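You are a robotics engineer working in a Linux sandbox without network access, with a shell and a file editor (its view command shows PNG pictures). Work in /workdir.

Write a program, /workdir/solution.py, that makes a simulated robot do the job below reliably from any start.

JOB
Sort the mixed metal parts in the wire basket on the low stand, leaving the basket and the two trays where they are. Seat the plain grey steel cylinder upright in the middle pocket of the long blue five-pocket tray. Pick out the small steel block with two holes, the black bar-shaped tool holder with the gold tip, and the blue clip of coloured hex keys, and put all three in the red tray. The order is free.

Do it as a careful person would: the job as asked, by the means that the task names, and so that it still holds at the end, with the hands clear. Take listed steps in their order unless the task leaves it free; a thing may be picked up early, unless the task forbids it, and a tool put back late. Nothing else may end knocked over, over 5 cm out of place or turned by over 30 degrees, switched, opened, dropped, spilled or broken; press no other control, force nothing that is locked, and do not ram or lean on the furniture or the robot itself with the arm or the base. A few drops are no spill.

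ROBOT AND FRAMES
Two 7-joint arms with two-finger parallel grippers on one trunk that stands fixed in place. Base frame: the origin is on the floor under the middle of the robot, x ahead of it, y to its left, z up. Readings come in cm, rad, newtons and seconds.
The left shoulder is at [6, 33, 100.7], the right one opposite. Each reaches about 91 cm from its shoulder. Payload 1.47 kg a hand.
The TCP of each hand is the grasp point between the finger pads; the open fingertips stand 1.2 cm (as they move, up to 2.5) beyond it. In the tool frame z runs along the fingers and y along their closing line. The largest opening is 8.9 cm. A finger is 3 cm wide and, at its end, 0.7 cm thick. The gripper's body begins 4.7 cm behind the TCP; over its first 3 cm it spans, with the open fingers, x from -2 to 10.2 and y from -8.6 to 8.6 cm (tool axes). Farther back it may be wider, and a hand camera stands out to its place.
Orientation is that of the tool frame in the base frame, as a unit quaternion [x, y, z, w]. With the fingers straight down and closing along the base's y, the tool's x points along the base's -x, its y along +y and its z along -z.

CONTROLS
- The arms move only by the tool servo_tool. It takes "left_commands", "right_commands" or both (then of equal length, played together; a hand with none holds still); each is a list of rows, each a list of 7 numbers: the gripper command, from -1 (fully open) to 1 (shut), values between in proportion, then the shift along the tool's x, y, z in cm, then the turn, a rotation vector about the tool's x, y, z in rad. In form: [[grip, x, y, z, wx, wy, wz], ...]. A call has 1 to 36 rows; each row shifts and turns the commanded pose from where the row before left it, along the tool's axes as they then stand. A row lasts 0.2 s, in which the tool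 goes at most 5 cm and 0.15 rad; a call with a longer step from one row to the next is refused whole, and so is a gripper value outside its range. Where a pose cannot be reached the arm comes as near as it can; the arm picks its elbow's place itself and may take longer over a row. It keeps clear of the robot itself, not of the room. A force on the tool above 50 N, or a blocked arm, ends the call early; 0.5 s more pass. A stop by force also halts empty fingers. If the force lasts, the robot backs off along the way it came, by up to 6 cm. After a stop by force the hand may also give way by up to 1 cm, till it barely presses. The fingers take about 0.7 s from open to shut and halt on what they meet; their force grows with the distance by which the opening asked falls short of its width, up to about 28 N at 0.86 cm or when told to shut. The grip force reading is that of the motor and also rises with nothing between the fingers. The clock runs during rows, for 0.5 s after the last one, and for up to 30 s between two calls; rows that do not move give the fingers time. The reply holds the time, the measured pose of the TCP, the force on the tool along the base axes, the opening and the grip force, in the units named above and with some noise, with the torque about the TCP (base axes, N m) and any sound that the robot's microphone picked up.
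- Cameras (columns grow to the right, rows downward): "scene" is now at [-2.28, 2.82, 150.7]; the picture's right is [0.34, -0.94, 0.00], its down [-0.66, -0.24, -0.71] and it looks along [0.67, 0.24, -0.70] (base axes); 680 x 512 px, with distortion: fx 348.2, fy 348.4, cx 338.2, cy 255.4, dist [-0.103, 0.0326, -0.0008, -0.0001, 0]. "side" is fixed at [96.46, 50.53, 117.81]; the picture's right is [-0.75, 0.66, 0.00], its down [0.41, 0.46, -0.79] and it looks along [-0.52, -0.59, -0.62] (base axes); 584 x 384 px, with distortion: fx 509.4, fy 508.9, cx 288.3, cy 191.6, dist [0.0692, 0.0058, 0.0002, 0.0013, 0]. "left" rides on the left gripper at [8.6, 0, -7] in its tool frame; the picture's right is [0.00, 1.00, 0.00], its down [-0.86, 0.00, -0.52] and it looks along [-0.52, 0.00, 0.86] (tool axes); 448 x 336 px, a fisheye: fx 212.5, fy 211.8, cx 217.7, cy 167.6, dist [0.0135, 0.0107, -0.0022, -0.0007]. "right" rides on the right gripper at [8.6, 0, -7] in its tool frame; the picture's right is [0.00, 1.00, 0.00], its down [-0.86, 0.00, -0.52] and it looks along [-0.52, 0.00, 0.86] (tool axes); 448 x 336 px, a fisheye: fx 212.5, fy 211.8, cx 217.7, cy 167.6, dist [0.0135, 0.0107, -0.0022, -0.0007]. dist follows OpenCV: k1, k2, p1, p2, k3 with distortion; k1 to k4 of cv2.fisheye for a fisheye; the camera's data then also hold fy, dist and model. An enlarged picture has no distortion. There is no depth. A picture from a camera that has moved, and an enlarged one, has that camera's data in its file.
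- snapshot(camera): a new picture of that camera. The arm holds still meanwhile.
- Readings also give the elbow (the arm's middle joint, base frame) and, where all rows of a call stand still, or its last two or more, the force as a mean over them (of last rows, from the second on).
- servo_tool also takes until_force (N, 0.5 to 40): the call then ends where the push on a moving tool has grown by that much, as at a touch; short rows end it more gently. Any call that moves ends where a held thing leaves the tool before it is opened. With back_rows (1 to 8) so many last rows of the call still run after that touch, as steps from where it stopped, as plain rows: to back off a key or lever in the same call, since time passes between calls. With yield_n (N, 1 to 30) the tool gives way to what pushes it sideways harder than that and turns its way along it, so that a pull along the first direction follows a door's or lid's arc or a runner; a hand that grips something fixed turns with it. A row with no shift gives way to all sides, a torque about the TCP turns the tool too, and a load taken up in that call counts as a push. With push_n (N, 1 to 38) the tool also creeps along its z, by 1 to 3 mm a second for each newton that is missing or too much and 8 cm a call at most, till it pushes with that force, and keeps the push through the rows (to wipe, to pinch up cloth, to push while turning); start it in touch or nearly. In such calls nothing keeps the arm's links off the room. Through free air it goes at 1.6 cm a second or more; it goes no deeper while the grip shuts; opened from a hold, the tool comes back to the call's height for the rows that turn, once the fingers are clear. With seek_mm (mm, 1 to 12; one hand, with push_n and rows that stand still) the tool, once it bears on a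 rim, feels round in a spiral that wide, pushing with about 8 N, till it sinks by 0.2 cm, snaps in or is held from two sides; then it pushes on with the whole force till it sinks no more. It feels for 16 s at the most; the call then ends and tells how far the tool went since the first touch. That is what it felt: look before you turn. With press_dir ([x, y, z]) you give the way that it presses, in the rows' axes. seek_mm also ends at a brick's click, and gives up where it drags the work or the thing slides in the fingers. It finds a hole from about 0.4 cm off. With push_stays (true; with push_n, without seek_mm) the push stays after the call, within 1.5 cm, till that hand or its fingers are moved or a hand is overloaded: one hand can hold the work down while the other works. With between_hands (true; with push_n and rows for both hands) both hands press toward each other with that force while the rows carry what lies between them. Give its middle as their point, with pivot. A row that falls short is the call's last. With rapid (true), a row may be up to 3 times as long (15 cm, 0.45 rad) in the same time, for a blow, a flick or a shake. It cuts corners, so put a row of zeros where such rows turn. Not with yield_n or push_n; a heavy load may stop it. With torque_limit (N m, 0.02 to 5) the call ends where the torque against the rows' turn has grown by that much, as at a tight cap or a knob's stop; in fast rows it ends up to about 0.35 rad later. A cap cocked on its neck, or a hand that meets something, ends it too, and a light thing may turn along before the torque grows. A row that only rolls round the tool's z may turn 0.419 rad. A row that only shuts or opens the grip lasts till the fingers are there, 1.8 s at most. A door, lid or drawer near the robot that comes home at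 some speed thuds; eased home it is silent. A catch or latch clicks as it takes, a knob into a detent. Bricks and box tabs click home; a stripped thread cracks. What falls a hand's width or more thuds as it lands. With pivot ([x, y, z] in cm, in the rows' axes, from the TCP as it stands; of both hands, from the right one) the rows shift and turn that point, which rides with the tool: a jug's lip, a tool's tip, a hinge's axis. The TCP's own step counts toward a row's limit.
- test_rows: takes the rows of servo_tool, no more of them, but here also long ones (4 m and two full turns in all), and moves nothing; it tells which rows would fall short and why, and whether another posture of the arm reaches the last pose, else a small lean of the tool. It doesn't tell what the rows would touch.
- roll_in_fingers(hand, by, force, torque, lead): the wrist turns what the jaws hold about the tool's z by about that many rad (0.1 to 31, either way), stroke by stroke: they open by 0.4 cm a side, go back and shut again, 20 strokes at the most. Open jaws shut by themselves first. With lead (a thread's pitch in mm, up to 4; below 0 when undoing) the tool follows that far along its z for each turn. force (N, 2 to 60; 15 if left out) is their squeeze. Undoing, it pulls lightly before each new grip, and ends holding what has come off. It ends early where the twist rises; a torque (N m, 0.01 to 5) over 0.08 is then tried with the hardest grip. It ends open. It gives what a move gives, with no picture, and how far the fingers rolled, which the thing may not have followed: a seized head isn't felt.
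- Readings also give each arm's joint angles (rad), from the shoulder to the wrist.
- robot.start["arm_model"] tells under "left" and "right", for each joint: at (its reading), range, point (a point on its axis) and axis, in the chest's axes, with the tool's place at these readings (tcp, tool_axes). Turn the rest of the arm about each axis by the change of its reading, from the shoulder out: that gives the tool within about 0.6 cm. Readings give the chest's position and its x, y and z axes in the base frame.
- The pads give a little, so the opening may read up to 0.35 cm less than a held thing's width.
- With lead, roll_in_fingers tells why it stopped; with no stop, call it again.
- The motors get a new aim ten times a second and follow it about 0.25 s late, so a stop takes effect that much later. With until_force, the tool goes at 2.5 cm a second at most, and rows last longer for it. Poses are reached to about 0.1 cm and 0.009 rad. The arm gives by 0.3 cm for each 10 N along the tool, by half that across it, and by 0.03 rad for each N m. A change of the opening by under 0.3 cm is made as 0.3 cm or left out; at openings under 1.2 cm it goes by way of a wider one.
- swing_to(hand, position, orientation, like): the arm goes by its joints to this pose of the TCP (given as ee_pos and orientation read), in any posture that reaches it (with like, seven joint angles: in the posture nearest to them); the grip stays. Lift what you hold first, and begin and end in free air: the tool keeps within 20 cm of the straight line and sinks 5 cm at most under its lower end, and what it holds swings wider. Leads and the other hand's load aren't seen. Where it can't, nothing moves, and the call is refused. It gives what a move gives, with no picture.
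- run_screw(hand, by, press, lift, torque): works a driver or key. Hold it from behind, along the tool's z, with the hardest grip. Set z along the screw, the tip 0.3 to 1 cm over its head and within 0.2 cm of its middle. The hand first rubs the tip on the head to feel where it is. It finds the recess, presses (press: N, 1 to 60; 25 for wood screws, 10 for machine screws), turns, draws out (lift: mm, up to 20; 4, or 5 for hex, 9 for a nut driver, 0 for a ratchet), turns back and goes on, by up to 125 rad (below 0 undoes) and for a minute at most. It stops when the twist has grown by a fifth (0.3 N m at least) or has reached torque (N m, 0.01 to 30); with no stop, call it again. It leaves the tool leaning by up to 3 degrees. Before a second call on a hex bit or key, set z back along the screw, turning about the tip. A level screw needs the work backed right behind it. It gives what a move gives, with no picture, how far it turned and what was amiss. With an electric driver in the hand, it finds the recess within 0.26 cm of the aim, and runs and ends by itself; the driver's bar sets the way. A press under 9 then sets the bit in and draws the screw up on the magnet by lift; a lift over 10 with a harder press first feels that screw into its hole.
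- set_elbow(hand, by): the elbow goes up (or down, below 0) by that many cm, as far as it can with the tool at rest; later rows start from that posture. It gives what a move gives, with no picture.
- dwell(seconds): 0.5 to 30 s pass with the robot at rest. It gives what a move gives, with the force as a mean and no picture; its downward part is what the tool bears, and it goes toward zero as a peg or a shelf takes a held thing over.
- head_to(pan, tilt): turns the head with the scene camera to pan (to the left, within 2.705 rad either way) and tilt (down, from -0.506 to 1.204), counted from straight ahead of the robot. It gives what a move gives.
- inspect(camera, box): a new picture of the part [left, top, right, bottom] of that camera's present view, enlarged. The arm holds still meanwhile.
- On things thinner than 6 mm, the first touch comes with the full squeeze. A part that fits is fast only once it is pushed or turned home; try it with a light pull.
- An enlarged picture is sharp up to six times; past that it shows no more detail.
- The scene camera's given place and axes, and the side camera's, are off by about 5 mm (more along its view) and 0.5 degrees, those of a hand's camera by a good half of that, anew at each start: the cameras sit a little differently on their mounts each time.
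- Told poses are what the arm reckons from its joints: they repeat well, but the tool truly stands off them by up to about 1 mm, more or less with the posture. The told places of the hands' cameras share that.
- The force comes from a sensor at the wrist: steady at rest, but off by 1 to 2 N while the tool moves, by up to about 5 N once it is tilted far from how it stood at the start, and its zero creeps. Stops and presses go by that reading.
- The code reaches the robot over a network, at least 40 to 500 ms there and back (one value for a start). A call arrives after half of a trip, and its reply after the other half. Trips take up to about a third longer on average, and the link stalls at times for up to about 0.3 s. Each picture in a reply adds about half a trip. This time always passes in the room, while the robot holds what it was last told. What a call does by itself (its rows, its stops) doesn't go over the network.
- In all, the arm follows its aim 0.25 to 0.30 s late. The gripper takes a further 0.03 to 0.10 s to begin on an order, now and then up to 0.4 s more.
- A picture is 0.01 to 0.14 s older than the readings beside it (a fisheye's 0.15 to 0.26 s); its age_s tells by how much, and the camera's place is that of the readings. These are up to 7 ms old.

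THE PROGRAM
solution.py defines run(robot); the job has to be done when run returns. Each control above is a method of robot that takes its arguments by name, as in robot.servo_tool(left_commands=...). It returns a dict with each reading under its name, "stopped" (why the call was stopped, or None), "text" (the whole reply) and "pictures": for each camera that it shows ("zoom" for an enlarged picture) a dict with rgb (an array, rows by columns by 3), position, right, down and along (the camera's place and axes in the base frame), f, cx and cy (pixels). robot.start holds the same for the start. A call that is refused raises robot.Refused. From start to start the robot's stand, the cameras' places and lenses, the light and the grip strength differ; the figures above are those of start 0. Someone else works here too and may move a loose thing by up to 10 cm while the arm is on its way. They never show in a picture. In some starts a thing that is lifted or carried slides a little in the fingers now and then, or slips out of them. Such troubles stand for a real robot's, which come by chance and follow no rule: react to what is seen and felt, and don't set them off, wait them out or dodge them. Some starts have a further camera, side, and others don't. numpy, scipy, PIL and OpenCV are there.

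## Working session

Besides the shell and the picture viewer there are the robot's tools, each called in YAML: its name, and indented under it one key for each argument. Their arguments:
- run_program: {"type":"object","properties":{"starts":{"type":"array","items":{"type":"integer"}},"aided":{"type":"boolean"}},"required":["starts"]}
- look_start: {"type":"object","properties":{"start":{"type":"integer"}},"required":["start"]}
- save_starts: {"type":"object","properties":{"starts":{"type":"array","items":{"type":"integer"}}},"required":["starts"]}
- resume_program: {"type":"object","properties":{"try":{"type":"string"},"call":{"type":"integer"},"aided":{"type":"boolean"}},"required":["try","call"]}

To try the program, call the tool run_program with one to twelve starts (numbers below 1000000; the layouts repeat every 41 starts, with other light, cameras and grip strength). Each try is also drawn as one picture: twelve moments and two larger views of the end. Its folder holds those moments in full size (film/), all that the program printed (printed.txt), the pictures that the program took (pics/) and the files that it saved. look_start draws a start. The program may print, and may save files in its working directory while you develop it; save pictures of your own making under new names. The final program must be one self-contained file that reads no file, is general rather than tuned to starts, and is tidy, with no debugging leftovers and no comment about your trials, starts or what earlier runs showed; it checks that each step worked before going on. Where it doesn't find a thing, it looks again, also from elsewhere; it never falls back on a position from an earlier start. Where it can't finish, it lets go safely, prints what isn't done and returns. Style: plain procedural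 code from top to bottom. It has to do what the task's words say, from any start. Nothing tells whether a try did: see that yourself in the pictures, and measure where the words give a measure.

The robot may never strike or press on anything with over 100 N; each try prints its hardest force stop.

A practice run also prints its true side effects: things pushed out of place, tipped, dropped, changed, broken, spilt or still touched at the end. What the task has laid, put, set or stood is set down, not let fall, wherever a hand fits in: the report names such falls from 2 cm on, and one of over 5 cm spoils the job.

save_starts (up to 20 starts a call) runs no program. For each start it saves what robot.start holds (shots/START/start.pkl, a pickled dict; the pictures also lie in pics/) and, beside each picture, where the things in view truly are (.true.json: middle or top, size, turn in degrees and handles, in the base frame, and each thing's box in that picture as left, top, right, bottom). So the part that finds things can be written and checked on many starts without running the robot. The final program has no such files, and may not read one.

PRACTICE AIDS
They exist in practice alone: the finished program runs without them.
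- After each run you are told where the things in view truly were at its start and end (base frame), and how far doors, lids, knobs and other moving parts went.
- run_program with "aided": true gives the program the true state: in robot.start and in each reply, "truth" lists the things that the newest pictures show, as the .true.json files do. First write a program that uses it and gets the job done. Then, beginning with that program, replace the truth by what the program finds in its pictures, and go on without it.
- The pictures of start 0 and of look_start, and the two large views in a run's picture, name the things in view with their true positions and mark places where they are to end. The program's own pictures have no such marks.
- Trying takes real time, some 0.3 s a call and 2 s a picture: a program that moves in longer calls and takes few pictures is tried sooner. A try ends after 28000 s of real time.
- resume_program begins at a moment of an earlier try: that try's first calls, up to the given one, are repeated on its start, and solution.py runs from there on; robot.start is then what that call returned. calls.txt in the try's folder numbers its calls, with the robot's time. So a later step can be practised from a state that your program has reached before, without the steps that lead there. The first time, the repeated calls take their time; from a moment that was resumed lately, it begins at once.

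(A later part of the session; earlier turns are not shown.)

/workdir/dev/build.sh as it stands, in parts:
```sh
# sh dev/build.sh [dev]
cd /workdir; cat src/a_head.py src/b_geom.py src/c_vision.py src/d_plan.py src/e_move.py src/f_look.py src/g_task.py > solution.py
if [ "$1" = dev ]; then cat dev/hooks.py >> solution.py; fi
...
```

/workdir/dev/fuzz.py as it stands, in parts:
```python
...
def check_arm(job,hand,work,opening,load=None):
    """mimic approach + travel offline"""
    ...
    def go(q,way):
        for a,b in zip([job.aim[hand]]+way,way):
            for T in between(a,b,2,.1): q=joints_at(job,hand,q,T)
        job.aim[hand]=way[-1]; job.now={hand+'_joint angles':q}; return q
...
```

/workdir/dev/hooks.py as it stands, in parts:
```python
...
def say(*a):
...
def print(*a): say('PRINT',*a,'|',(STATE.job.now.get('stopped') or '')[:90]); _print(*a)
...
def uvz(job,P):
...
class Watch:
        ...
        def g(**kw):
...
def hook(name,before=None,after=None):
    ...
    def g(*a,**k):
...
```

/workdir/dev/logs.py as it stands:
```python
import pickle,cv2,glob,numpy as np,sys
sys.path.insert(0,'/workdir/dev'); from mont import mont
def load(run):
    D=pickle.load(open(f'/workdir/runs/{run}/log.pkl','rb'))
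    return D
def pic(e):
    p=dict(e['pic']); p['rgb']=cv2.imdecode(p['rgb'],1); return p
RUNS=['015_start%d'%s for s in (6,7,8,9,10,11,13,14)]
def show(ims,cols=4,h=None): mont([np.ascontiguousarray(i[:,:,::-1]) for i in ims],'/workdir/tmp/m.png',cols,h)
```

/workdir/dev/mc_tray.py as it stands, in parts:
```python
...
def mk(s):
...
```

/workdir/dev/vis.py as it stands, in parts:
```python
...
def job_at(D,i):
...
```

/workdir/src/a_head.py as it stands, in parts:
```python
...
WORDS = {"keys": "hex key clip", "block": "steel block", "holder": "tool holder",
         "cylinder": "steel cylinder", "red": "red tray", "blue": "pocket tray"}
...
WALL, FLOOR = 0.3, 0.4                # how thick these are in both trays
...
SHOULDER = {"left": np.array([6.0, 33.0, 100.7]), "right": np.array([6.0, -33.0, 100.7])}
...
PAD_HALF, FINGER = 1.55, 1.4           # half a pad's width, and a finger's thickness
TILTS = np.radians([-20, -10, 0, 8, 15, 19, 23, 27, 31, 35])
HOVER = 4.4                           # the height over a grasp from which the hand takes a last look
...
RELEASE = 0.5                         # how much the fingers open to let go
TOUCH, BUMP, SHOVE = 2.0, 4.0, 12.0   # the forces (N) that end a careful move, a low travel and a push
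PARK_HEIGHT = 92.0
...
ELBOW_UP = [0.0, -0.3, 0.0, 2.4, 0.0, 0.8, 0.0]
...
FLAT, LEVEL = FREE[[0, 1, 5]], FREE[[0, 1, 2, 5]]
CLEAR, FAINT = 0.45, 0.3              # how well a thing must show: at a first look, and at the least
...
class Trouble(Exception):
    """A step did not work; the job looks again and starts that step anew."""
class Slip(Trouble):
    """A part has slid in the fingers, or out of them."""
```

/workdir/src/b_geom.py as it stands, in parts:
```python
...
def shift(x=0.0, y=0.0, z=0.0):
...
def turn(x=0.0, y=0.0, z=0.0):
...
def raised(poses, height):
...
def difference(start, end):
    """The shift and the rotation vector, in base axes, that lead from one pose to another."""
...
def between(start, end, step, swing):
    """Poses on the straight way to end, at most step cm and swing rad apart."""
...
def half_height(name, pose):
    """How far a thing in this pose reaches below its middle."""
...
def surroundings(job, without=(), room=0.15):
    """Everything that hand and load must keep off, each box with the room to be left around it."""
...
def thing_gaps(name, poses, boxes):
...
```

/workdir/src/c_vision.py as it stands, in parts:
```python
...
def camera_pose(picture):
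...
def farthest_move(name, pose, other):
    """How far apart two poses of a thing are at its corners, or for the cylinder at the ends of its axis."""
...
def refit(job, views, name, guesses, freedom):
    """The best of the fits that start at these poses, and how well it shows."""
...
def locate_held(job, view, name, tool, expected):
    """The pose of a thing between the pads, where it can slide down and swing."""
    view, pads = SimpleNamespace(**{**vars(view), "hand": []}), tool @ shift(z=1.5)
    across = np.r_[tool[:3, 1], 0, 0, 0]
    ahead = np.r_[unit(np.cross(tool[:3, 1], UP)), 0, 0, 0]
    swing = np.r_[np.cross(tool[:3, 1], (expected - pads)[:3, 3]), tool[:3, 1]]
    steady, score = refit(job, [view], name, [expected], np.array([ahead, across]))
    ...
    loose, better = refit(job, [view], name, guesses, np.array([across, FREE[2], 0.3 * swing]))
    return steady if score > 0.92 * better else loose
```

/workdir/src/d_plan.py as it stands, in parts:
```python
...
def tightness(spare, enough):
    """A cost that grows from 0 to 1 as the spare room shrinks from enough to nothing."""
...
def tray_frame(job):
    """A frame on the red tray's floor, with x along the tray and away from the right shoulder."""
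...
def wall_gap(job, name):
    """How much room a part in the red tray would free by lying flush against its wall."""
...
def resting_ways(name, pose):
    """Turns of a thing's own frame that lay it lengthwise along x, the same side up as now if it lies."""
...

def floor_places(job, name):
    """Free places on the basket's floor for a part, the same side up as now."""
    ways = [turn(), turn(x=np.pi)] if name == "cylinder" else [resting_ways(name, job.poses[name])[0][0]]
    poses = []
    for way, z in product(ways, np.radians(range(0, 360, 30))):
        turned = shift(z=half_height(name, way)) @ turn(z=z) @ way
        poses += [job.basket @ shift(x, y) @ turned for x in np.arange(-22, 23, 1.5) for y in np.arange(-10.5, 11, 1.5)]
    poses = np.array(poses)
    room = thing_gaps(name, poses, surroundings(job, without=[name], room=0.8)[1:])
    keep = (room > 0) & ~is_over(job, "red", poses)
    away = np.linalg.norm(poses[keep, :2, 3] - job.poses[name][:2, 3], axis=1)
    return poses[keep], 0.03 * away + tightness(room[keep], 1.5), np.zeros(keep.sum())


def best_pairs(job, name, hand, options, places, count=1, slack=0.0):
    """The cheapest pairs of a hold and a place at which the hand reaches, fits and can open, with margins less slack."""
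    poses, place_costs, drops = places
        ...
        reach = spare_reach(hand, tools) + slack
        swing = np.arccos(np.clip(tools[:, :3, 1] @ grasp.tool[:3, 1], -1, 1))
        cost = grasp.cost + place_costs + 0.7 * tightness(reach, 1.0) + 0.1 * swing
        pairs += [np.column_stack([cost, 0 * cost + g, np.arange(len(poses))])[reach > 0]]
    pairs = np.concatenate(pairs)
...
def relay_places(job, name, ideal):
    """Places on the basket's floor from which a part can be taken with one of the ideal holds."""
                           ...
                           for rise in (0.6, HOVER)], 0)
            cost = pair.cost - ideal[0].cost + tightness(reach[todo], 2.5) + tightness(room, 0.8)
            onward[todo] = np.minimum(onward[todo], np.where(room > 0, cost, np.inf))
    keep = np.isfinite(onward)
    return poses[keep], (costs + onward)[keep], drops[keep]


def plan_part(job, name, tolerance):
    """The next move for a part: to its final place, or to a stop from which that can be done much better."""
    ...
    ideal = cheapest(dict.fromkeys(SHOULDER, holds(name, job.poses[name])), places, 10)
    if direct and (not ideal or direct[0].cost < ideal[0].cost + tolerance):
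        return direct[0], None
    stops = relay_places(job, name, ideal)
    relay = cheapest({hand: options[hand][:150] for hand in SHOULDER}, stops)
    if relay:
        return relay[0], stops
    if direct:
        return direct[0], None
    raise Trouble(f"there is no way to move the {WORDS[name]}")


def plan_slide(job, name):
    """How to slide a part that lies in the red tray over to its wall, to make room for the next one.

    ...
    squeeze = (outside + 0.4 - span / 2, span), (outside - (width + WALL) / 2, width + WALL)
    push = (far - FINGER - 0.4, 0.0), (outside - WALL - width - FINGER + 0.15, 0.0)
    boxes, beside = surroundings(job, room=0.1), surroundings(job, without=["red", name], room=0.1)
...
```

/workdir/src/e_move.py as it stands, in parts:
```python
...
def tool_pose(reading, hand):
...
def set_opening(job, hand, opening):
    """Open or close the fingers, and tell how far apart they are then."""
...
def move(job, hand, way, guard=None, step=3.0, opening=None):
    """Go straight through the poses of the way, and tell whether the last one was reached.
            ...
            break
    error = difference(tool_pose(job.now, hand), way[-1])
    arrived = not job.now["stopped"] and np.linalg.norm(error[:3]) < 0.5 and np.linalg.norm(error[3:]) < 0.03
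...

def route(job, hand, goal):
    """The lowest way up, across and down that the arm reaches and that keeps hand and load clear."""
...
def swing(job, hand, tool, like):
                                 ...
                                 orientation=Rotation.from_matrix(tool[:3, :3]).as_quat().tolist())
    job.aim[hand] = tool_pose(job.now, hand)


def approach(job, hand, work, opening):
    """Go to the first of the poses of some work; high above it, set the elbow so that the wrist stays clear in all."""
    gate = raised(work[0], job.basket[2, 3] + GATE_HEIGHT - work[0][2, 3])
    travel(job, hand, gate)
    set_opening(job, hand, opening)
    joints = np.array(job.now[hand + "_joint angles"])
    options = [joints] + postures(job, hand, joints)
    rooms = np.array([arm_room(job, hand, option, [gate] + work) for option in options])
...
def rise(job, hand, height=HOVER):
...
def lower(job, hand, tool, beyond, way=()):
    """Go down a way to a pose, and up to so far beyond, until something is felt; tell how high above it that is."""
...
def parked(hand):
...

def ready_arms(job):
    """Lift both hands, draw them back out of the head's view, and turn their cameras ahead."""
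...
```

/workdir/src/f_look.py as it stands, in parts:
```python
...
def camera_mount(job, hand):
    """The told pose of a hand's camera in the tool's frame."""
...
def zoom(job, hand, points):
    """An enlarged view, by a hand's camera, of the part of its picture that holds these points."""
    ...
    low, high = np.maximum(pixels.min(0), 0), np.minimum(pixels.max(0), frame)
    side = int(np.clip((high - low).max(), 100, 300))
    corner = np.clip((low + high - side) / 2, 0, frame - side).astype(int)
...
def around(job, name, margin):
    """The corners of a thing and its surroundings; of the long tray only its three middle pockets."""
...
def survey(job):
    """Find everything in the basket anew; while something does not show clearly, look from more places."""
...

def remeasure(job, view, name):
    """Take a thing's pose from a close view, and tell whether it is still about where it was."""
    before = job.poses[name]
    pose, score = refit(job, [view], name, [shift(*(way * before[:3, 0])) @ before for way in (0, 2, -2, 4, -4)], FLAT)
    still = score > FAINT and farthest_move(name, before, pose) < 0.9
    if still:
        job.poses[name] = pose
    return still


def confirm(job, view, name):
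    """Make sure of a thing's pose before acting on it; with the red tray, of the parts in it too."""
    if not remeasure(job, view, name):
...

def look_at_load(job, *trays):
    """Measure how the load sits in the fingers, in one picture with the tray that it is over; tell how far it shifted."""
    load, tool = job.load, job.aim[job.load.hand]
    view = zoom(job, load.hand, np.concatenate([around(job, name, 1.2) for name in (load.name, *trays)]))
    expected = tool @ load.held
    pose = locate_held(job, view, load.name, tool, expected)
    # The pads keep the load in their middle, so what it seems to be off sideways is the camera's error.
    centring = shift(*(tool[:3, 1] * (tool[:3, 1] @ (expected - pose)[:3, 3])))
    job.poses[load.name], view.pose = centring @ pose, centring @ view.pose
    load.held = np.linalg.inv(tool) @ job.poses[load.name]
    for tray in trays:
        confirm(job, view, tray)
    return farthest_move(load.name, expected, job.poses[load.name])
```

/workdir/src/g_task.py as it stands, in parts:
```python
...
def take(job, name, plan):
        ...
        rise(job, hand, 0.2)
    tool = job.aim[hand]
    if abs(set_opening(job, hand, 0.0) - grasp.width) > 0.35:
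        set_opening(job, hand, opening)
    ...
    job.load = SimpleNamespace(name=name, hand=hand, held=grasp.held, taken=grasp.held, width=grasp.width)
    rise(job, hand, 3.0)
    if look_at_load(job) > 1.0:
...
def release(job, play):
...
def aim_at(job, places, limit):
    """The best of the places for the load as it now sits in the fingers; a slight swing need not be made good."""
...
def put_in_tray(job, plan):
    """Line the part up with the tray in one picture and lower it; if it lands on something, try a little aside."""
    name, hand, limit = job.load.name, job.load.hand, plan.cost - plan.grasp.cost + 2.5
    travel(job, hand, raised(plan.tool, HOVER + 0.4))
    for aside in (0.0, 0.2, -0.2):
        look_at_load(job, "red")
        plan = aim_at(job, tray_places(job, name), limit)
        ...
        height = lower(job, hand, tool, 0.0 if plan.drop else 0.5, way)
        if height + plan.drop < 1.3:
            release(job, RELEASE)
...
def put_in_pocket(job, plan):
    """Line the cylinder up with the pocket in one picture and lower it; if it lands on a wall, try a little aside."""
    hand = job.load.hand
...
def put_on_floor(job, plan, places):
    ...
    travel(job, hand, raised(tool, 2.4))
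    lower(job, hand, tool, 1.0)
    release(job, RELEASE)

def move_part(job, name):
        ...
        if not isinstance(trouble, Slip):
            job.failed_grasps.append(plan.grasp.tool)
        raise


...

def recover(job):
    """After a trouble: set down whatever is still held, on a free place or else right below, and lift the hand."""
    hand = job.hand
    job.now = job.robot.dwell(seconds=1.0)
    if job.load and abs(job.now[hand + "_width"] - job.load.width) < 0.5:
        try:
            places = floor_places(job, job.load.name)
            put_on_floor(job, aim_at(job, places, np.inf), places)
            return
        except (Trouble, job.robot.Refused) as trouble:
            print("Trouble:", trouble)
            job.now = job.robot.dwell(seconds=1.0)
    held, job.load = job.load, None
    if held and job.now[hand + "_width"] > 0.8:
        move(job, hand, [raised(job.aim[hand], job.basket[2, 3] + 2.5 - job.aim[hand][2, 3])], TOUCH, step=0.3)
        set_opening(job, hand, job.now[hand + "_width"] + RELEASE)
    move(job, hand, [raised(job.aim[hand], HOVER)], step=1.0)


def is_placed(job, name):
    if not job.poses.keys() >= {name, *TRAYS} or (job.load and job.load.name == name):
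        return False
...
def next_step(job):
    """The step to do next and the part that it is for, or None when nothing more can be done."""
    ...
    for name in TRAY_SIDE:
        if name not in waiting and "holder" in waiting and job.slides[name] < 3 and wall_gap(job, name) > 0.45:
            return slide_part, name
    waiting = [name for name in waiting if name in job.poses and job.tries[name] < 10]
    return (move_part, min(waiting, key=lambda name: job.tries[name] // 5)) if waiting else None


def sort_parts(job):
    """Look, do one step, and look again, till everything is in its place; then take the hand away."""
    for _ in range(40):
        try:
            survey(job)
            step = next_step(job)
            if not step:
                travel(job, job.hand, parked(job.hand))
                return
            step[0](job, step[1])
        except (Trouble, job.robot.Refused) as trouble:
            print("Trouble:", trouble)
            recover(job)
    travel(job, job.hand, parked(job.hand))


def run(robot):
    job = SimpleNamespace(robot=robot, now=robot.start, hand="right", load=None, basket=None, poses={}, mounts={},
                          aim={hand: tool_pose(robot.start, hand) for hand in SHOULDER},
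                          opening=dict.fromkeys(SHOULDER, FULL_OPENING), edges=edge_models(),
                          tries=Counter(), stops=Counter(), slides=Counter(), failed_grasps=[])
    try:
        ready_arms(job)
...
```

```bash
cd /workdir && cat > tmp/a.py <<'EOF'
exec(open('/workdir/dev/vis.py').read())
import glob
E=[]
for run in sorted(glob.glob('runs/01[79]_*')):
    D=load(run[5:]); L=D['log']
    for i,e in enumerate(L):
        h=e['hand']
        if h not in SHOULDER: continue
        d=difference(e['aim'][h],tool_pose(e['now'],h)); st=dict(D['start'],pictures=D['lens'])
        job=SimpleNamespace(robot=SimpleNamespace(start=st))
        d2=difference(e['aim'][h],camera_pose(e['pic'])@np.linalg.inv(camera_mount(job,h)))
        E.append((e['tag'].split()[0],np.linalg.norm(d2[:3])))
        if np.linalg.norm(d2[:3])>.22 and e['tag'] not in('fingers','wide') and (e['tag']!='survey' or i%2): print(run[9:],i,e['tag'],d[:3],d2[:3],'%.3f'%np.linalg.norm(d2[3:]),np.array(e['now'][h+'_joint angles']))
for t in set(t for t,_ in E): print(t,np.percentile([x for u,x in E if u==t],[50,90,99]))
EOF
python3 tmp/a.py | tail -50
```

```text
start18 77 confirm cylinder [ 0.01 -0.15  0.15] [-0.02 -0.13  0.18] 0.009 [ 0.27  0.99 -0.08  1.65  0.87  0.33 -1.37]
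start18 78 load cylinder [-0.04 -0.09  0.17] [-0.01 -0.08  0.21] 0.006 [ 0.25  1.02 -0.06  1.63  0.86  0.3  -1.36]
start18 79 load cylinder [-0.12 -0.14  0.28] [-0.14 -0.11  0.32] 0.006 [ 0.56  1.43 -0.31  0.88  0.66  0.59 -0.63]
start18 81 survey [ 0.19 -0.1   0.2 ] [ 0.21 -0.13  0.2 ] 0.008 [ 0.65  0.75 -0.39  1.64  0.91  0.54 -1.1 ]
start18 83 survey [ 0.25 -0.06  0.26] [ 0.24 -0.1   0.25] 0.007 [ 0.95  0.62 -0.39  1.89  0.9   0.35 -0.91]
start19 17 confirm keys [-0.01 -0.17  0.01] [-0.   -0.23  0.03] 0.005 [ 0.29  1.32  0.14  0.97 -0.17  0.85 -0.36]
start20 33 survey [-0.14  0.16  0.  ] [-0.17  0.21 -0.01] 0.008 [ 0.24  0.53  0.16  2.01  0.41  0.22 -0.79]
start20 35 survey [-0.07  0.22 -0.03] [-0.11  0.26 -0.04] 0.008 [ 0.64  0.43  0.03  2.2   0.36  0.08 -0.45]
start20 56 load cylinder [-0.11 -0.08 -0.09] [-0.16 -0.15 -0.11] 0.011 [ 0.29  0.93 -0.07  1.79  0.14  0.44  0.15]
start20 57 load cylinder [-0.11 -0.09 -0.01] [-0.17 -0.16  0.02] 0.007 [ 0.5   1.34 -0.08  0.93  0.1   0.87  0.42]
start21 19 load keys [ 0.09  0.21 -0.02] [0.15 0.18 0.02] 0.005 [ 0.57  1.36 -0.26  1.05  0.12  0.56  0.71]
start21 23 survey [0.02 0.01 0.19] [ 0.01 -0.01  0.23] 0.006 [ 0.29  0.48  0.19  2.1   0.38  0.15 -0.7 ]
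start21 24 confirm keys [0.01 0.06 0.23] [-0.01  0.04  0.26] 0.006 [ 0.87  1.31 -0.32  1.37  0.42 -0.05  0.19]
start21 45 load block [-0.04 -0.04  0.2 ] [-0.02 -0.08  0.25] 0.006 [ 0.39  1.4  -0.35  0.94  0.8   0.64 -0.93]
start21 75 survey [-0.2  -0.05 -0.15] [-0.2  -0.08 -0.12] 0.007 [-0.33  0.75  0.58  1.8  -0.28  0.35 -0.48]
start21 77 survey [-0.19 -0.11 -0.17] [-0.2  -0.13 -0.14] 0.004 [-0.05  0.54  0.47  2.12 -0.3   0.14 -0.18]
start21 79 confirm cylinder [-0.26 -0.07 -0.16] [-0.23 -0.09 -0.15] 0.003 [ 0.23  1.33  0.33  1.15 -0.33  0.26 -0.25]
start21 80 load cylinder [-0.18 -0.04 -0.24] [-0.2  -0.05 -0.15] 0.006 [ 0.2   1.4   0.39  1.08 -0.34  0.29 -0.36]
start21 83 survey [-0.24  0.1  -0.06] [-0.21  0.06 -0.03] 0.006 [-0.31  0.74  0.57  1.81 -0.28  0.34 -0.46]
start22 17 confirm keys [ 0.06  0.3  -0.14] [ 0.04  0.31 -0.15] 0.008 [ 0.2   1.32  0.13  1.02 -0.09  0.69 -0.48]
start22 18 load keys [-0.02  0.35 -0.15] [-0.02  0.37 -0.16] 0.009 [ 0.2   1.35  0.13  1.   -0.1   0.68 -0.5 ]
start22 19 load keys [ 0.    0.41 -0.13] [ 0.01  0.38 -0.17] 0.009 [ 0.47  1.39 -0.28  0.95  0.21  0.78  1.06]
start22 21 survey [-0.13  0.21  0.18] [-0.11  0.2   0.17] 0.005 [ 0.14  0.71  0.22  1.71  0.2   0.35 -0.68]
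start22 23 survey [-0.09  0.21  0.26] [-0.09  0.21  0.25] 0.005 [ 0.44  0.56  0.14  1.97  0.18  0.19 -0.41]
start22 24 confirm keys [-0.15  0.31  0.27] [-0.15  0.3   0.26] 0.006 [ 0.42  1.32  0.23  1.28  0.12 -0.03 -0.49]
start23 26 load keys [-0.03 -0.06 -0.19] [-0.02  0.01 -0.23] 0.006 [ 0.12  1.44  0.35  1.    0.17  0.23 -0.86]
start23 36 confirm block [ 0.23 -0.01  0.16] [ 0.23 -0.01  0.12] 0.012 [ 0.54  1.14  0.02  1.33 -0.04  0.66  1.37]
start23 38 load block [ 0.23 -0.03  0.12] [ 0.25 -0.04  0.09] 0.011 [ 0.51  1.21  0.02  1.25 -0.03  0.68  1.33]
start24 23 survey [-0.16 -0.03 -0.19] [-0.13 -0.05 -0.17] 0.008 [ 0.59  0.43  0.06  2.21  0.33  0.08 -0.46]
start24 45 load block [-0.11 -0.19  0.05] [-0.1  -0.22  0.05] 0.006 [ 0.42  1.14  0.05  1.37  0.14  0.69 -2.03]
start24 91 survey [-0.24 -0.15 -0.07] [-0.18 -0.14 -0.07] 0.009 [ 2.48 -1.53 -1.62  2.09 -1.83  1.16  0.71]
start24 95 survey [-0.2  -0.12 -0.1 ] [-0.18 -0.12 -0.06] 0.006 [ 2.48 -1.54 -1.61  2.09 -1.84  1.18  0.71]
start24 99 survey [-0.24 -0.1  -0.07] [-0.21 -0.12 -0.06] 0.008 [ 2.48 -1.54 -1.61  2.09 -1.84  1.18  0.71]
start24 103 survey [-0.22 -0.09 -0.06] [-0.2  -0.12 -0.05] 0.009 [ 2.48 -1.55 -1.61  2.09 -1.85  1.18  0.71]
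start24 107 survey [-0.27 -0.08 -0.08] [-0.23 -0.13 -0.09] 0.006 [ 2.48 -1.56 -1.6   2.1  -1.86  1.2   0.71]
start24 111 survey [-0.25 -0.09 -0.09] [-0.23 -0.11 -0.1 ] 0.010 [ 2.48 -1.58 -1.59  2.1  -1.87  1.21  0.7 ]
start24 113 survey [-0.23 -0.04 -0.15] [-0.19 -0.03 -0.13] 0.011 [ 2.33 -1.64 -1.57  1.9  -1.77  1.18  0.33]
start24 115 survey [-0.29 -0.11 -0.05] [-0.24 -0.14 -0.06] 0.008 [ 2.48 -1.6  -1.58  2.1  -1.88  1.23  0.7 ]
start24 117 survey [-0.23 -0.01 -0.12] [-0.18 -0.04 -0.14] 0.011 [ 2.33 -1.65 -1.56  1.9  -1.78  1.18  0.33]
start24 119 survey [-0.34 -0.03 -0.09] [-0.27 -0.07 -0.1 ] 0.009 [ 2.48 -1.63 -1.57  2.1  -1.9   1.25  0.69]
start24 123 survey [-0.29 -0.15 -0.13] [-0.26 -0.18 -0.13] 0.008 [ 2.48 -1.65 -1.56  2.1  -1.9   1.27  0.69]
start24 125 survey [-0.25 -0.04 -0.16] [-0.22 -0.09 -0.14] 0.011 [ 2.33 -1.69 -1.54  1.91 -1.8   1.22  0.32]
start24 127 survey [-0.27 -0.13 -0.1 ] [-0.27 -0.15 -0.1 ] 0.011 [ 2.48 -1.65 -1.56  2.1  -1.9   1.27  0.68]
start24 129 survey [-0.24 -0.08 -0.13] [-0.19 -0.09 -0.11] 0.009 [ 2.33 -1.71 -1.53  1.91 -1.82  1.23  0.32]
start24 131 survey [-0.3  -0.1  -0.08] [-0.28 -0.15 -0.09] 0.009 [ 2.48 -1.68 -1.55  2.11 -1.92  1.29  0.68]
load [0.14 0.25 0.4 ]
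wide [0.12 0.19 0.22]
fingers [0.08 0.14 0.17]
confirm [0.12 0.22 0.35]
survey [0.14 0.23 0.34]
```

```bash
cd /workdir && for d in runs/017_start16 runs/019_start19 ; do echo $d; grep -E -B3 -A2 "PRINT Trouble" $d/notes.txt | grep -vE "survey" | cut -c1-250; done; grep -h -iE "slip|left the tool" runs/01[2-6]*/printed.txt | cut -c1-160 | head -30
```

```text
runs/017_start16
 162.6 PLAN keys right final cost -0.63 pick (u9.0 v2.5 z3.7 az14 t27) place (u-10.5 v1.8 z4.1 az45 t27) drop 0.0 2s
 187.9     remeasure #24 keys True 0.81 e0.02
 194.1    STOP stopped in row 4 (right hand): the held thing left the tool; the commanded pose is now the measured one
 196.3 PRINT Trouble: the hex key clip has slipped from the fingers | stopped in row 4 (right hand): the held thing left the tool; the commanded pose is now the
 198.2    STOP stopped in row 1 (right hand): the held thing left the tool; the commanded pose is now the measured one
--
 234.7     remeasure #29 keys True 0.82 e0.02
 242.7     load #30 keys shift 0.07 swing 0 e0.09
 246.0    STOP stopped in row 3 (right hand): the held thing left the tool; the commanded pose is now the measured one
 249.5 PRINT Trouble: the hex key clip has slipped from the fingers | stopped in row 3 (right hand): the held thing left the tool; the commanded pose is now the
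 264.8      blu(u-1.3 v0.0 z0.8 az44 t0) red(u-10.8 v0.2 z2.0 az45 t0) cyl(u17.1 v7.7 z3.0 az-44 t-0) key(u6.2 v2.2 z1.4 az-151 t0) hol(u16.1 v-1.3 z1.0 az45 t0) blo(u7.0 v-8.3 z0.9 az44 t0)
--
 398.4     remeasure #47 block True 0.75 e0.12
 406.2     load #48 block shift 0.03 swing 0 e0.18
 406.2    STOP stopped in row 3 (right hand): the held thing left the tool; the commanded pose is now the measured one
 408.8 PRINT Trouble: the steel block has slipped from the fingers | stopped in row 3 (right hand): the held thing left the tool; the commanded pose is now the
 424.4      blu(u-1.3 v0.0 z0.8 az44 t-0) red(u-10.7 v0.3 z2.0 az44 t0) cyl(u17.1 v7.7 z3.0 az-44 t0) key[2.9 2.4 1.4]0 hol(u16.1 v-1.3 z1.0 az45 t0) blo(u6.8 v-8.4 z0.9 az46 t-0)
runs/019_start19
 188.8     remeasure #24 keys True 0.84 e0.02
 196.8     load #25 keys shift 0.03 swing 0 e0.07
 196.8    STOP stopped in row 3 (right hand): the held thing left the tool; the commanded pose is now the measured one
 200.2 PRINT Trouble: the hex key clip has slipped from the fingers | stopped in row 3 (right hand): the held thing left the tool; the commanded pose is now the
 215.8      blu(u-0.9 v0.5 z0.8 az45 t0) red(u-10.8 v0.5 z2.0 az45 t0) cyl(u17.0 v8.0 z3.0 az-53 t-0) key(u7.1 v6.4 z1.4 az45 t0) hol(u16.0 v-1.0 z1.0 az45 t0) blo(u7.0 v-7.9 z0.9 az45 t0)
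--
 240.3     remeasure #30 keys True 0.85 e0.03
 248.3     load #31 keys shift 0.07 swing 0 e0.09
 248.3    STOP stopped in row 3 (right hand): the held thing left the tool; the commanded pose is now the measured one
 251.8 PRINT Trouble: the hex key clip has slipped from the fingers | stopped in row 3 (right hand): the held thing left the tool; the commanded pose is now the
 267.5      blu(u-0.9 v0.5 z0.8 az45 t0) red(u-10.9 v0.5 z2.0 az45 t0) cyl(u17.0 v8.0 z3.0 az-54 t-0) key(u7.1 v6.4 z1.4 az45 t0) hol(u16.0 v-0.9 z1.0 az45 t0) blo(u7.0 v-7.9 z0.9 az45 t-0)
--
 406.2     remeasure #48 block True 0.77 e0.10
 414.1     load #49 block shift 0.03 swing 0 e0.07
 414.1    STOP stopped in row 3 (right hand): the held thing left the tool; the commanded pose is now the measured one
 416.9 PRINT Trouble: the steel block has slipped from the fingers | stopped in row 3 (right hand): the held thing left the tool; the commanded pose is now the
 432.1      blu(u-0.9 v0.4 z0.8 az45 t0) red(u-10.7 v0.5 z2.0 az45 t0) cyl(u17.0 v8.0 z3.0 az-54 t0) key[2.8 2.4 1.4]0 hol(u16.1 v-1.0 z1.0 az45 t0) blo(u7.0 v-7.9 z0.9 az46 t0)
Trouble: the hex key clip has slipped from the fingers stopped in row 2 (right hand): the held thing left the tool; the commanded pose is now the measured one 1
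Trouble: the steel cylinder has slipped from the fingers
Trouble: the steel block has slipped from the fingers stopped in row 1 (right hand): the held thing left the tool; the commanded pose is now the measured one 82
Trouble: the tool holder has slipped from the fingers stopped in row 4 (right hand): the held thing left the tool; the commanded pose is now the measured one 48
Trouble: the hex key clip has slipped from the fingers stopped in row 15 (left hand): the held thing left the tool; the commanded pose is now the measured one 6
Trouble: the tool holder has slipped from the fingers
Trouble: the hex key clip has slipped from the fingers stopped in row 3 (right hand): the held thing left the tool; the commanded pose is now the measured one 1
Trouble: the steel block has slipped from the fingers stopped in row 3 (right hand): the held thing left the tool; the commanded pose is now the measured one 26
Trouble: the tool holder has slipped from the fingers stopped in row 5 (right hand): the held thing left the tool; the commanded pose is now the measured one 37
Trouble: the tool holder has slipped from the fingers stopped in row 3 (right hand): the held thing left the tool; the commanded pose is now the measured one 41
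```

```bash
cd /workdir && python3 - <<'EOF'
def sub(p,old,new,count=1):
    s=open(p).read(); assert old in s,(p,old); open(p,'w').write(s.replace(old,new,count))
def cut(p,a,b,new):
    s=open(p).read(); i=s.index(a); j=s.index(b,i) if b else len(s); open(p,'w').write(s[:i]+new+s[j:])
# --- aim = measured
cut('src/e_move.py','    error = difference(tool_pose(job.now, hand), way[-1])','def route(','''    job.aim[hand] = tool_pose(job.now, hand)
    if job.load and job.load.hand == hand:
        job.poses[job.load.name] = job.aim[hand] @ job.load.held
        if abs(job.now[hand + "_width"] - job.load.width) > 0.5:
            raise Slip(f"the {WORDS[job.load.name]} has slipped from the fingers")
    error = difference(job.aim[hand], way[-1])
    return not job.now["stopped"] and np.linalg.norm(error[:3]) < 1.0 and np.linalg.norm(error[3:]) < 0.05


''')
# --- park
cut('src/e_move.py','def ready_arms(job):',None,'''def lift_out(job, hand):
    move(job, hand, [raised(job.aim[hand], max(PARK_HEIGHT - job.aim[hand][2, 3], 0))])
    if job.aim[hand][2, 3] < PARK_HEIGHT - 3:
        raise Trouble(f"the {hand} hand does not get up high enough")


def park(job, hand):
    """Lift a hand straight up, and swing it aside into the arm's usual posture."""
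    lift_out(job, hand)
    swing(job, hand, parked(hand), ELBOW_UP)


def ready_arms(job):
    """Lift both hands, draw them back out of the head's view, and turn their cameras ahead."""
    for hand in SHOULDER:
        lift_out(job, hand)
    for hand in SHOULDER:
        move(job, hand, [shift(*(parked(hand) - job.aim[hand])[:3, 3]) @ job.aim[hand]])
        swing(job, hand, parked(hand), ELBOW_UP)


def use_hand(job, hand):
    """Only one hand is over the basket at a time."""
    if job.hand != hand:
        park(job, job.hand)
        job.hand = hand
''')
# --- remeasure with a preference for the old place
cut('src/f_look.py','def remeasure(job, view, name):','def confirm(','''def remeasure(job, view, name):
    """Take a thing's pose from a close view, and tell whether it is still about where it was."""
    before = job.poses[name]
    pose, score = refit(job, [view], name, [before], FLAT)
    _, rival = refit(job, [view], name, [shift(*(way * before[:3, 0])) @ before for way in (2, -2, 4, -4)], FLAT)
    still = score > max(FAINT, 0.88 * rival) and farthest_move(name, before, pose) < 0.9
    if still:
        job.poses[name] = pose
    return still


''')
cut('src/f_look.py','def look_at_load(job, *trays):',None,'''def look_at_load(job, *trays):
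    """Measure how the load sits in the fingers, and from the same spot the tray below; tell how far the load shifted."""
    load, tool = job.load, job.aim[job.load.hand]
    expected = tool @ load.held
    pose = locate_held(job, zoom(job, load.hand, around(job, load.name, 1.2)), load.name, tool, expected)
    # The pads keep the load in their middle, so what it seems to be off sideways is the camera's error.
    centring = shift(*(tool[:3, 1] * (tool[:3, 1] @ (expected - pose)[:3, 3])))
    job.poses[load.name] = centring @ pose
    load.held = np.linalg.inv(tool) @ job.poses[load.name]
    for tray in trays:
        view = zoom(job, load.hand, around(job, tray, 2.0))
        view.pose = centring @ view.pose
        confirm(job, view, tray)
    return farthest_move(load.name, expected, job.poses[load.name])
''')
sub('src/f_look.py','100, 300))','100, frame.min()))')
sub('src/c_vision.py','score > 0.92 * better','score > 0.87 * better')
# --- take: the held pose as the hand really stands
cut('src/g_task.py','    tool = job.aim[hand]\n    if abs(set_opening','    rise(job, hand, 3.0)','''    held = shift(*(np.linalg.inv(job.aim[hand]) @ tool)[:3, 3] * [1, 0, 1]) @ grasp.held
    tool = job.aim[hand]
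    if abs(set_opening(job, hand, 0.0) - grasp.width) > 0.35:
        set_opening(job, hand, opening)
        raise Trouble(f"the fingers did not close on the {WORDS[name]} as they should")
    job.load = SimpleNamespace(name=name, hand=hand, held=held, taken=held, width=grasp.width)
''')
sub('src/g_task.py','''    for aside in (0.0, 0.2, -0.2):
        look_at_load(job, "red")''','''    for aside, allowed in ((0.0, 0.6), (0.2, 0.6), (-0.2, 0.6), (0.0, 1.5)):
        look_at_load(job, "red")''')
sub('src/g_task.py','if height + plan.drop < 1.3:','if height < allowed and height + plan.drop < 1.8:')
sub('src/g_task.py','Line the part up with the tray in one picture and lower it;','Line the part up with the tray and lower it;')
sub('src/g_task.py','Line the cylinder up with the pocket in one picture and lower it;','Line the cylinder up with the pocket and lower it;')
sub('src/g_task.py','wall_gap(job, name) > 0.45','wall_gap(job, name) > 0.25')
sub('src/d_plan.py','(outside - WALL - width - FINGER + 0.15, 0.0)','(outside - WALL - width - FINGER + 0.4, 0.0)')
cut('src/g_task.py','def recover(job):','def is_placed(','''def recover(job):
    """After a trouble: set down whatever is still held, on a free place or else right below, and take the hand away."""
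    hand = job.hand
    job.now = job.robot.dwell(seconds=1.0)
    job.aim[hand] = tool_pose(job.now, hand)
    if job.load and abs(job.now[hand + "_width"] - job.load.width) < 0.5:
        try:
            places = floor_places(job, job.load.name)
            put_on_floor(job, aim_at(job, places, np.inf), places)
        except (Trouble, job.robot.Refused) as trouble:
            print("Trouble:", trouble)
            job.now = job.robot.dwell(seconds=1.0)
    held, job.load = job.load, None
    if held and job.now[hand + "_width"] > 0.8:
        move(job, hand, [raised(job.aim[hand], job.basket[2, 3] + 2.5 - job.aim[hand][2, 3])], TOUCH, step=0.3)
        set_opening(job, hand, job.now[hand + "_width"] + RELEASE)
    move(job, hand, [raised(job.aim[hand], HOVER)], step=1.0)
    park(job, hand)


''')
cut('src/g_task.py','def sort_parts(job):','def run(robot):','''def sort_parts(job):
    """Look, do one step, and look again, till everything is in its place; then take the hand away."""
    troubled = False
    for _ in range(45):
        try:
            if troubled:
                recover(job)
            troubled = False
            survey(job)
            step = next_step(job)
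            if not step:
                break
            step[0](job, step[1])
        except (Trouble, job.robot.Refused) as trouble:
            print("Trouble:", trouble)
            troubled = True
    if troubled:
        recover(job)
    park(job, job.hand)


''')
sub('src/g_task.py','job.tries[name] < 10]','job.tries[name] < 12]')
sub('src/g_task.py','job.tries[name] // 5','job.tries[name] // 6')
sub('src/g_task.py','''            job.failed_grasps.append(plan.grasp.tool)
''','''            job.failed_grasps.append(plan.grasp.tool)
            job.stops[name] = 0
''')
sub('src/g_task.py','''    lower(job, hand, tool, 1.0)
    release(job, RELEASE)''','''    lower(job, hand, tool, 1.0)
    release(job, RELEASE)''')
# --- swing penalty, toppled cylinder
sub('src/d_plan.py','''        swing = np.arccos(np.clip(tools[:, :3, 1] @ grasp.tool[:3, 1], -1, 1))
        cost = grasp.cost + place_costs + 0.7 * tightness(reach, 1.0) + 0.1 * swing
''','''        cost = grasp.cost + place_costs + 0.7 * tightness(reach, 1.0) + 0.1 * swing_between(tools, grasp.tool)
''')
sub('src/d_plan.py','''def best_pairs(''','''def swing_between(tools, other):
    """The angle between the fingers' closing lines."""
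    return np.arccos(np.clip(tools[..., :3, 1] @ other[:3, 1], -1, 1))


def best_pairs(''')
sub('src/d_plan.py','''tightness(reach[todo], 2.5) + tightness(room, 0.8)
''','''tightness(reach[todo], 2.5) + tightness(room, 0.8)
            cost += np.maximum(swing_between(tools[todo], pair.tool) - 0.7, 0)
''')
sub('src/d_plan.py','''    if direct and (not ideal or direct[0].cost < ideal[0].cost + tolerance):
        return direct[0], None
    stops = relay_places(job, name, ideal)
''','''    if direct:
        # A wide turn on the way lets the elbow drift, so it is better made at a stop.
        cost = direct[0].cost + max(swing_between(direct[0].tool, direct[0].grasp.tool) - 0.7, 0)
        if not ideal or cost < ideal[0].cost + tolerance:
            return direct[0], None
    stops = relay_places(job, name, ideal) if ideal else floor_places(job, name)
''')
cut('src/d_plan.py','def floor_places(job, name):','    poses = np.array(poses)\n    room = thing_gaps','''def floor_places(job, name):
    """Free places on the basket's floor for a part; a cylinder that has fallen over is tipped up till it rights itself."""
    ways = [way for way, _ in resting_ways(name, job.poses[name])]
    if name != "cylinder":
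        ways = ways[:1]
    elif abs(job.poses[name][2, 2]) > 0.7:
        ways = [turn(), turn(x=np.pi)]
    else:
        ways = [turn(y=-1.3) @ way for way in ways]
    poses = []
    for way, z in product(ways, np.radians(range(0, 360, 30))):
        turned = shift(z=half_height(name, way)) @ turn(z=z) @ way
        poses += [job.basket @ shift(x, y) @ turned for x in np.arange(-22, 23, 1.5) for y in np.arange(-10.5, 11, 1.5)]
''')
sub('src/a_head.py','[-20, -10, 0,','[-30, -20, -10, 0,')
EOF
sed -i 's/job.aim\[/job.tool[/g; s/aim={hand: tool_pose/tool={hand: tool_pose/' src/*.py; grep -n "job.aim\b" src/*.py; sed -i 's/job\.aim\b/job.tool/g; s/aim={}/tool={}/g; s/aim=e\[/tool=e[/' dev/hooks.py dev/vis.py dev/mc_tray.py dev/fuzz.py; grep -n "aim" dev/hooks.py dev/vis.py | cut -c1-200; sh dev/build.sh dev
```

```text
dev/hooks.py:51:        load=job.load and dict(vars(job.load)),poses=dict(job.poses),aim=dict(job.tool),basket=job.basket,mounts=dict(job.mounts)))
dev/hooks.py:70:hook('aim_at',None,lambda r,job,p,l: say('    aim cost %.2f of %.2f'%(r.cost,l),uvz(job,r.tool),'drop',r.drop))
dev/vis.py:25:    return SimpleNamespace(edges=EDGES,poses=dict(e['poses']),mounts=e['mounts'],tool=e['aim'],now=e['now'],basket=e['basket'],load=e['load'] and SimpleNamespace(**e['load']),
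dev/vis.py:28:    job.now=e['now']; job.tool=e.get('aim') or {h:tool_pose(e['now'],h) for h in SHOULDER}
```

```bash
cd /workdir && cat > tmp/r.py <<'EOF'
exec(open('/workdir/dev/vis.py').read())
import glob
rng=np.random.default_rng(0); C=Counter()
for run in sorted(glob.glob('runs/01[79]_*'))[int(sys.argv[1])::2]:
    D=load(run[5:]); L=D['log']
    for i,e in enumerate(L):
        t=e['tag'].split()
        if t[0]=='confirm': n=t[1]
        elif t[0]=='load' and e['load'] and i and np.linalg.norm((e['aim'][e['hand']]-e['poses']['red'])[:2,3])<7.5 and t[1]!='cylinder': n='red'
        else: continue
        job=job_at(D,i); v=view(job,e); P=job.poses[n]
        ok=remeasure(job,v,n); C[t[0],n,'still',ok]+=1
        if not ok: print(run,i,n,'refused',flush=True)
        for d in (1.5,-2.5,5):
            job.poses[n]=shift(*(d*P[:3,0]))@P; r=remeasure(job,v,n); C[t[0],n,d,r]+=1
for k in sorted(C,key=str): print(k,C[k])
EOF
export OMP_NUM_THREADS=1; (python3 tmp/r.py 0 > tmp/o1.txt & python3 tmp/r.py 1 > tmp/o2.txt; wait); cat tmp/o1.txt tmp/o2.txt | grep -vE "[0-9], False"
```

```text
('confirm', 'block', 'still', np.True_) 10
('confirm', 'block', -2.5, np.False_) 10
('confirm', 'block', 1.5, np.False_) 10
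('confirm', 'block', 5, np.False_) 10
('confirm', 'cylinder', 'still', np.True_) 7
('confirm', 'cylinder', -2.5, np.False_) 7
('confirm', 'cylinder', 1.5, np.False_) 7
('confirm', 'cylinder', 5, np.False_) 7
('confirm', 'holder', 'still', np.True_) 6
('confirm', 'holder', -2.5, np.False_) 6
('confirm', 'holder', 1.5, np.False_) 6
('confirm', 'holder', 5, np.False_) 6
('confirm', 'keys', 'still', np.True_) 12
('confirm', 'keys', -2.5, np.False_) 12
('confirm', 'keys', 1.5, np.False_) 11
('confirm', 'keys', 1.5, np.True_) 1
('confirm', 'keys', 5, np.False_) 12
('confirm', 'red', 'still', np.True_) 10
('confirm', 'red', -2.5, np.False_) 10
('confirm', 'red', 1.5, np.False_) 10
('confirm', 'red', 5, np.False_) 10
('load', 'red', 'still', np.True_) 15
('load', 'red', -2.5, np.False_) 15
('load', 'red', 1.5, np.False_) 15
('load', 'red', 5, np.False_) 14
('load', 'red', 5, np.True_) 1
('confirm', 'block', 'still', np.True_) 10
('confirm', 'block', -2.5, np.False_) 10
('confirm', 'block', 1.5, np.False_) 10
('confirm', 'block', 5, np.False_) 10
('confirm', 'cylinder', 'still', np.True_) 5
('confirm', 'cylinder', -2.5, np.False_) 5
('confirm', 'cylinder', 1.5, np.False_) 5
('confirm', 'cylinder', 5, np.False_) 5
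('confirm', 'holder', 'still', np.True_) 7
('confirm', 'holder', -2.5, np.False_) 7
('confirm', 'holder', 1.5, np.False_) 7
('confirm', 'holder', 5, np.False_) 7
('confirm', 'keys', 'still', np.True_) 13
('confirm', 'keys', -2.5, np.False_) 13
('confirm', 'keys', 1.5, np.False_) 12
('confirm', 'keys', 1.5, np.True_) 1
('confirm', 'keys', 5, np.False_) 13
('confirm', 'red', 'still', np.True_) 9
('confirm', 'red', -2.5, np.False_) 9
('confirm', 'red', 1.5, np.False_) 9
('confirm', 'red', 5, np.False_) 9
('load', 'red', 'still', np.True_) 15
('load', 'red', -2.5, np.False_) 15
('load', 'red', 1.5, np.False_) 12
('load', 'red', 1.5, np.True_) 3
('load', 'red', 5, np.False_) 13
('load', 'red', 5, np.True_) 2
```

```bash
cd /workdir && cat > dev/sab.py <<'EOF'

# ---------------------------------------------------------------- DEV: let each part go once over the trays, to practise recovery
SAB=SimpleNamespace(done=set(),rng=None)
def sabotage(job,plan):
    name,hand=job.load.name,job.load.hand
    if SAB.rng is None: SAB.rng=np.random.default_rng(int(job.robot.start['pictures']['scene']['rgb'].sum()))
    if name in SAB.done: return
    SAB.done.add(name)
    way=route(job,hand,raised(plan.tool,2.4 if name=='cylinder' else HOVER+.4))
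    a=between(way[0],way[1],.3,.05); poses=a+between(way[1],way[2],.3,.05)
    target=SAB.rng.uniform(*((0.5,3.5) if name=='cylinder' else (-8.5,2.5)))
    k=np.argmin([abs(-(np.linalg.inv(job.basket)@P@job.load.held)[0,3]-target) for P in poses])
    move(job,hand,[way[0]]+([way[1]] if k>=len(a) else [])+[poses[k]])
    say('SABOTAGE',name,uvz(job,job.poses[name]))
    width=job.load.width; job.load=None; set_opening(job,hand,width+1.2)
    raise Slip('let go on purpose')
hook('put_in_tray',sabotage); hook('put_in_pocket',sabotage)
EOF
cat > dev/build.sh <<'EOF'
# sh dev/build.sh [dev [extra hooks file]]
cd /workdir; cat src/a_head.py src/b_geom.py src/c_vision.py src/d_plan.py src/e_move.py src/f_look.py src/g_task.py > solution.py
if [ "$1" = dev ]; then cat dev/hooks.py $2 >> solution.py; fi
python3 -m py_compile solution.py; rm -rf __pycache__
EOF
sh dev/build.sh dev dev/sab.py
cat > tmp/top.py <<'EOF'
exec(open('/workdir/dev/fuzz.py').read().split("for seed in range")[0])
for seed in range(seed0,seed0+count):
    rng=np.random.default_rng(seed); s='ABCD'[seed%4]; name='cylinder'; job=mk(s)
    F=tray_frame(job); job.poses['keys']=F@shift(2.6,2.4,1.4); job.poses['block']=F@shift(-4.85,-2.9,.9); job.poses['holder']=F@shift(-2,-.5,1)
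    while True:
        P=job.basket@shift(-rng.uniform(4,22),rng.uniform(-12,12),2.25)@turn(z=rng.uniform(0,7))@turn(y=np.pi/2)
        if thing_gaps(name,P[None],surroundings(job,without=[name],room=.0)[1:]).min()>0: break
    job.poses[name]=P; t0=time.time(); head=f'{seed} {s} '+uvz(job,P@turn(y=-np.pi/2))
    try:
        pair,stops=plan_part(job,name,.7); g=pair.grasp
        line=f'{pair.hand} {pair.cost:.1f} pick '+uvz(job,g.tool)+' place '+uvz(job,pair.tool)
        check_arm(job,pair.hand,[raised(g.tool,HOVER),g.tool,raised(g.tool,HOVER),raised(pair.tool,HOVER),pair.tool],g.opening+g.play,SimpleNamespace(name=name,hand=pair.hand,held=g.held,width=g.width))
    except Trouble as e: line=str(e)
    print(head,line,'%.0fs'%(time.time()-t0),flush=True)
EOF
export OMP_NUM_THREADS=1; python3 tmp/top.py 0 16
```

```text
0 A (u15.5 v-5.5 z2.2 az-29 t0) left 0.9 pick (u14.7 v-5.3 z3.6 az-29 t-30) place (u16.0 v-4.9 z4.6 az-135 t44) 2s
1 B (u13.2 v10.8 z2.2 az13 t0) right 4.5 pick (u13.8 v9.3 z4.8 az6 t30) place (u12.3 v6.3 z5.5 az-105 t-43) 2s
2 C (u8.7 v-4.8 z2.2 az-78 t0) right 0.9 pick (u8.4 v-5.1 z3.1 az-78 t-30) place (u7.6 v-4.9 z4.1 az-15 t44) 2s
3 D (u5.5 v-6.3 z2.2 az-84 t0) wrist -0.33 2s
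4 A (u21.0 v0.3 z2.2 az-13 t0) wrist -0.47 2s
5 B (u18.5 v7.4 z2.2 az162 t0) there is no way to move the steel cylinder 2s
6 C (u13.7 v-3.8 z2.2 az103 t0) right 1.0 pick (u13.0 v-4.2 z3.6 az-77 t-30) place (u13.6 v-1.0 z4.6 az15 t44) 2s
7 D (u15.3 v9.5 z2.2 az-94 t0) left 1.0 pick (u15.0 v9.2 z3.1 az86 t31) place (u14.5 v8.3 z4.1 az-135 t-43) 2s
8 A (u9.9 v11.7 z2.2 az83 t0) left 0.9 pick (u9.4 v11.1 z3.6 az-97 t-30) place (u10.6 v9.5 z4.6 az15 t44) 2s
9 B (u19.7 v-5.1 z2.2 az-163 t0) left 1.0 pick (u19.3 v-4.4 z3.6 az17 t-30) place (u16.0 v0.4 z4.6 az45 t44) 2s
10 C (u21.2 v-7.0 z2.2 az-73 t0) left 1.6 pick (u21.6 v-6.8 z3.6 az-73 t-30) place (u16.0 v-6.1 z3.5 az-135 t44) 2s
11 D (u6.3 v-0.0 z2.2 az-164 t0) left 0.8 pick (u6.5 v-0.4 z3.1 az16 t31) place (u7.4 v0.6 z4.1 az75 t-43) 2s
12 A (u8.5 v10.7 z2.2 az31 t0) left 0.9 pick (u8.7 v9.9 z3.6 az31 t31) place (u7.9 v9.5 z4.6 az-105 t-43) 2s
13 B (u19.6 v8.5 z2.2 az-80 t0) there is no way to move the steel cylinder 2s
14 C (u19.0 v-3.3 z2.2 az-123 t0) wrist -0.39 2s
15 D (u16.5 v7.6 z2.2 az93 t0) left 1.0 pick (u16.2 v7.3 z3.1 az93 t31) place (u14.5 v6.8 z4.1 az-135 t-43) 2s
```

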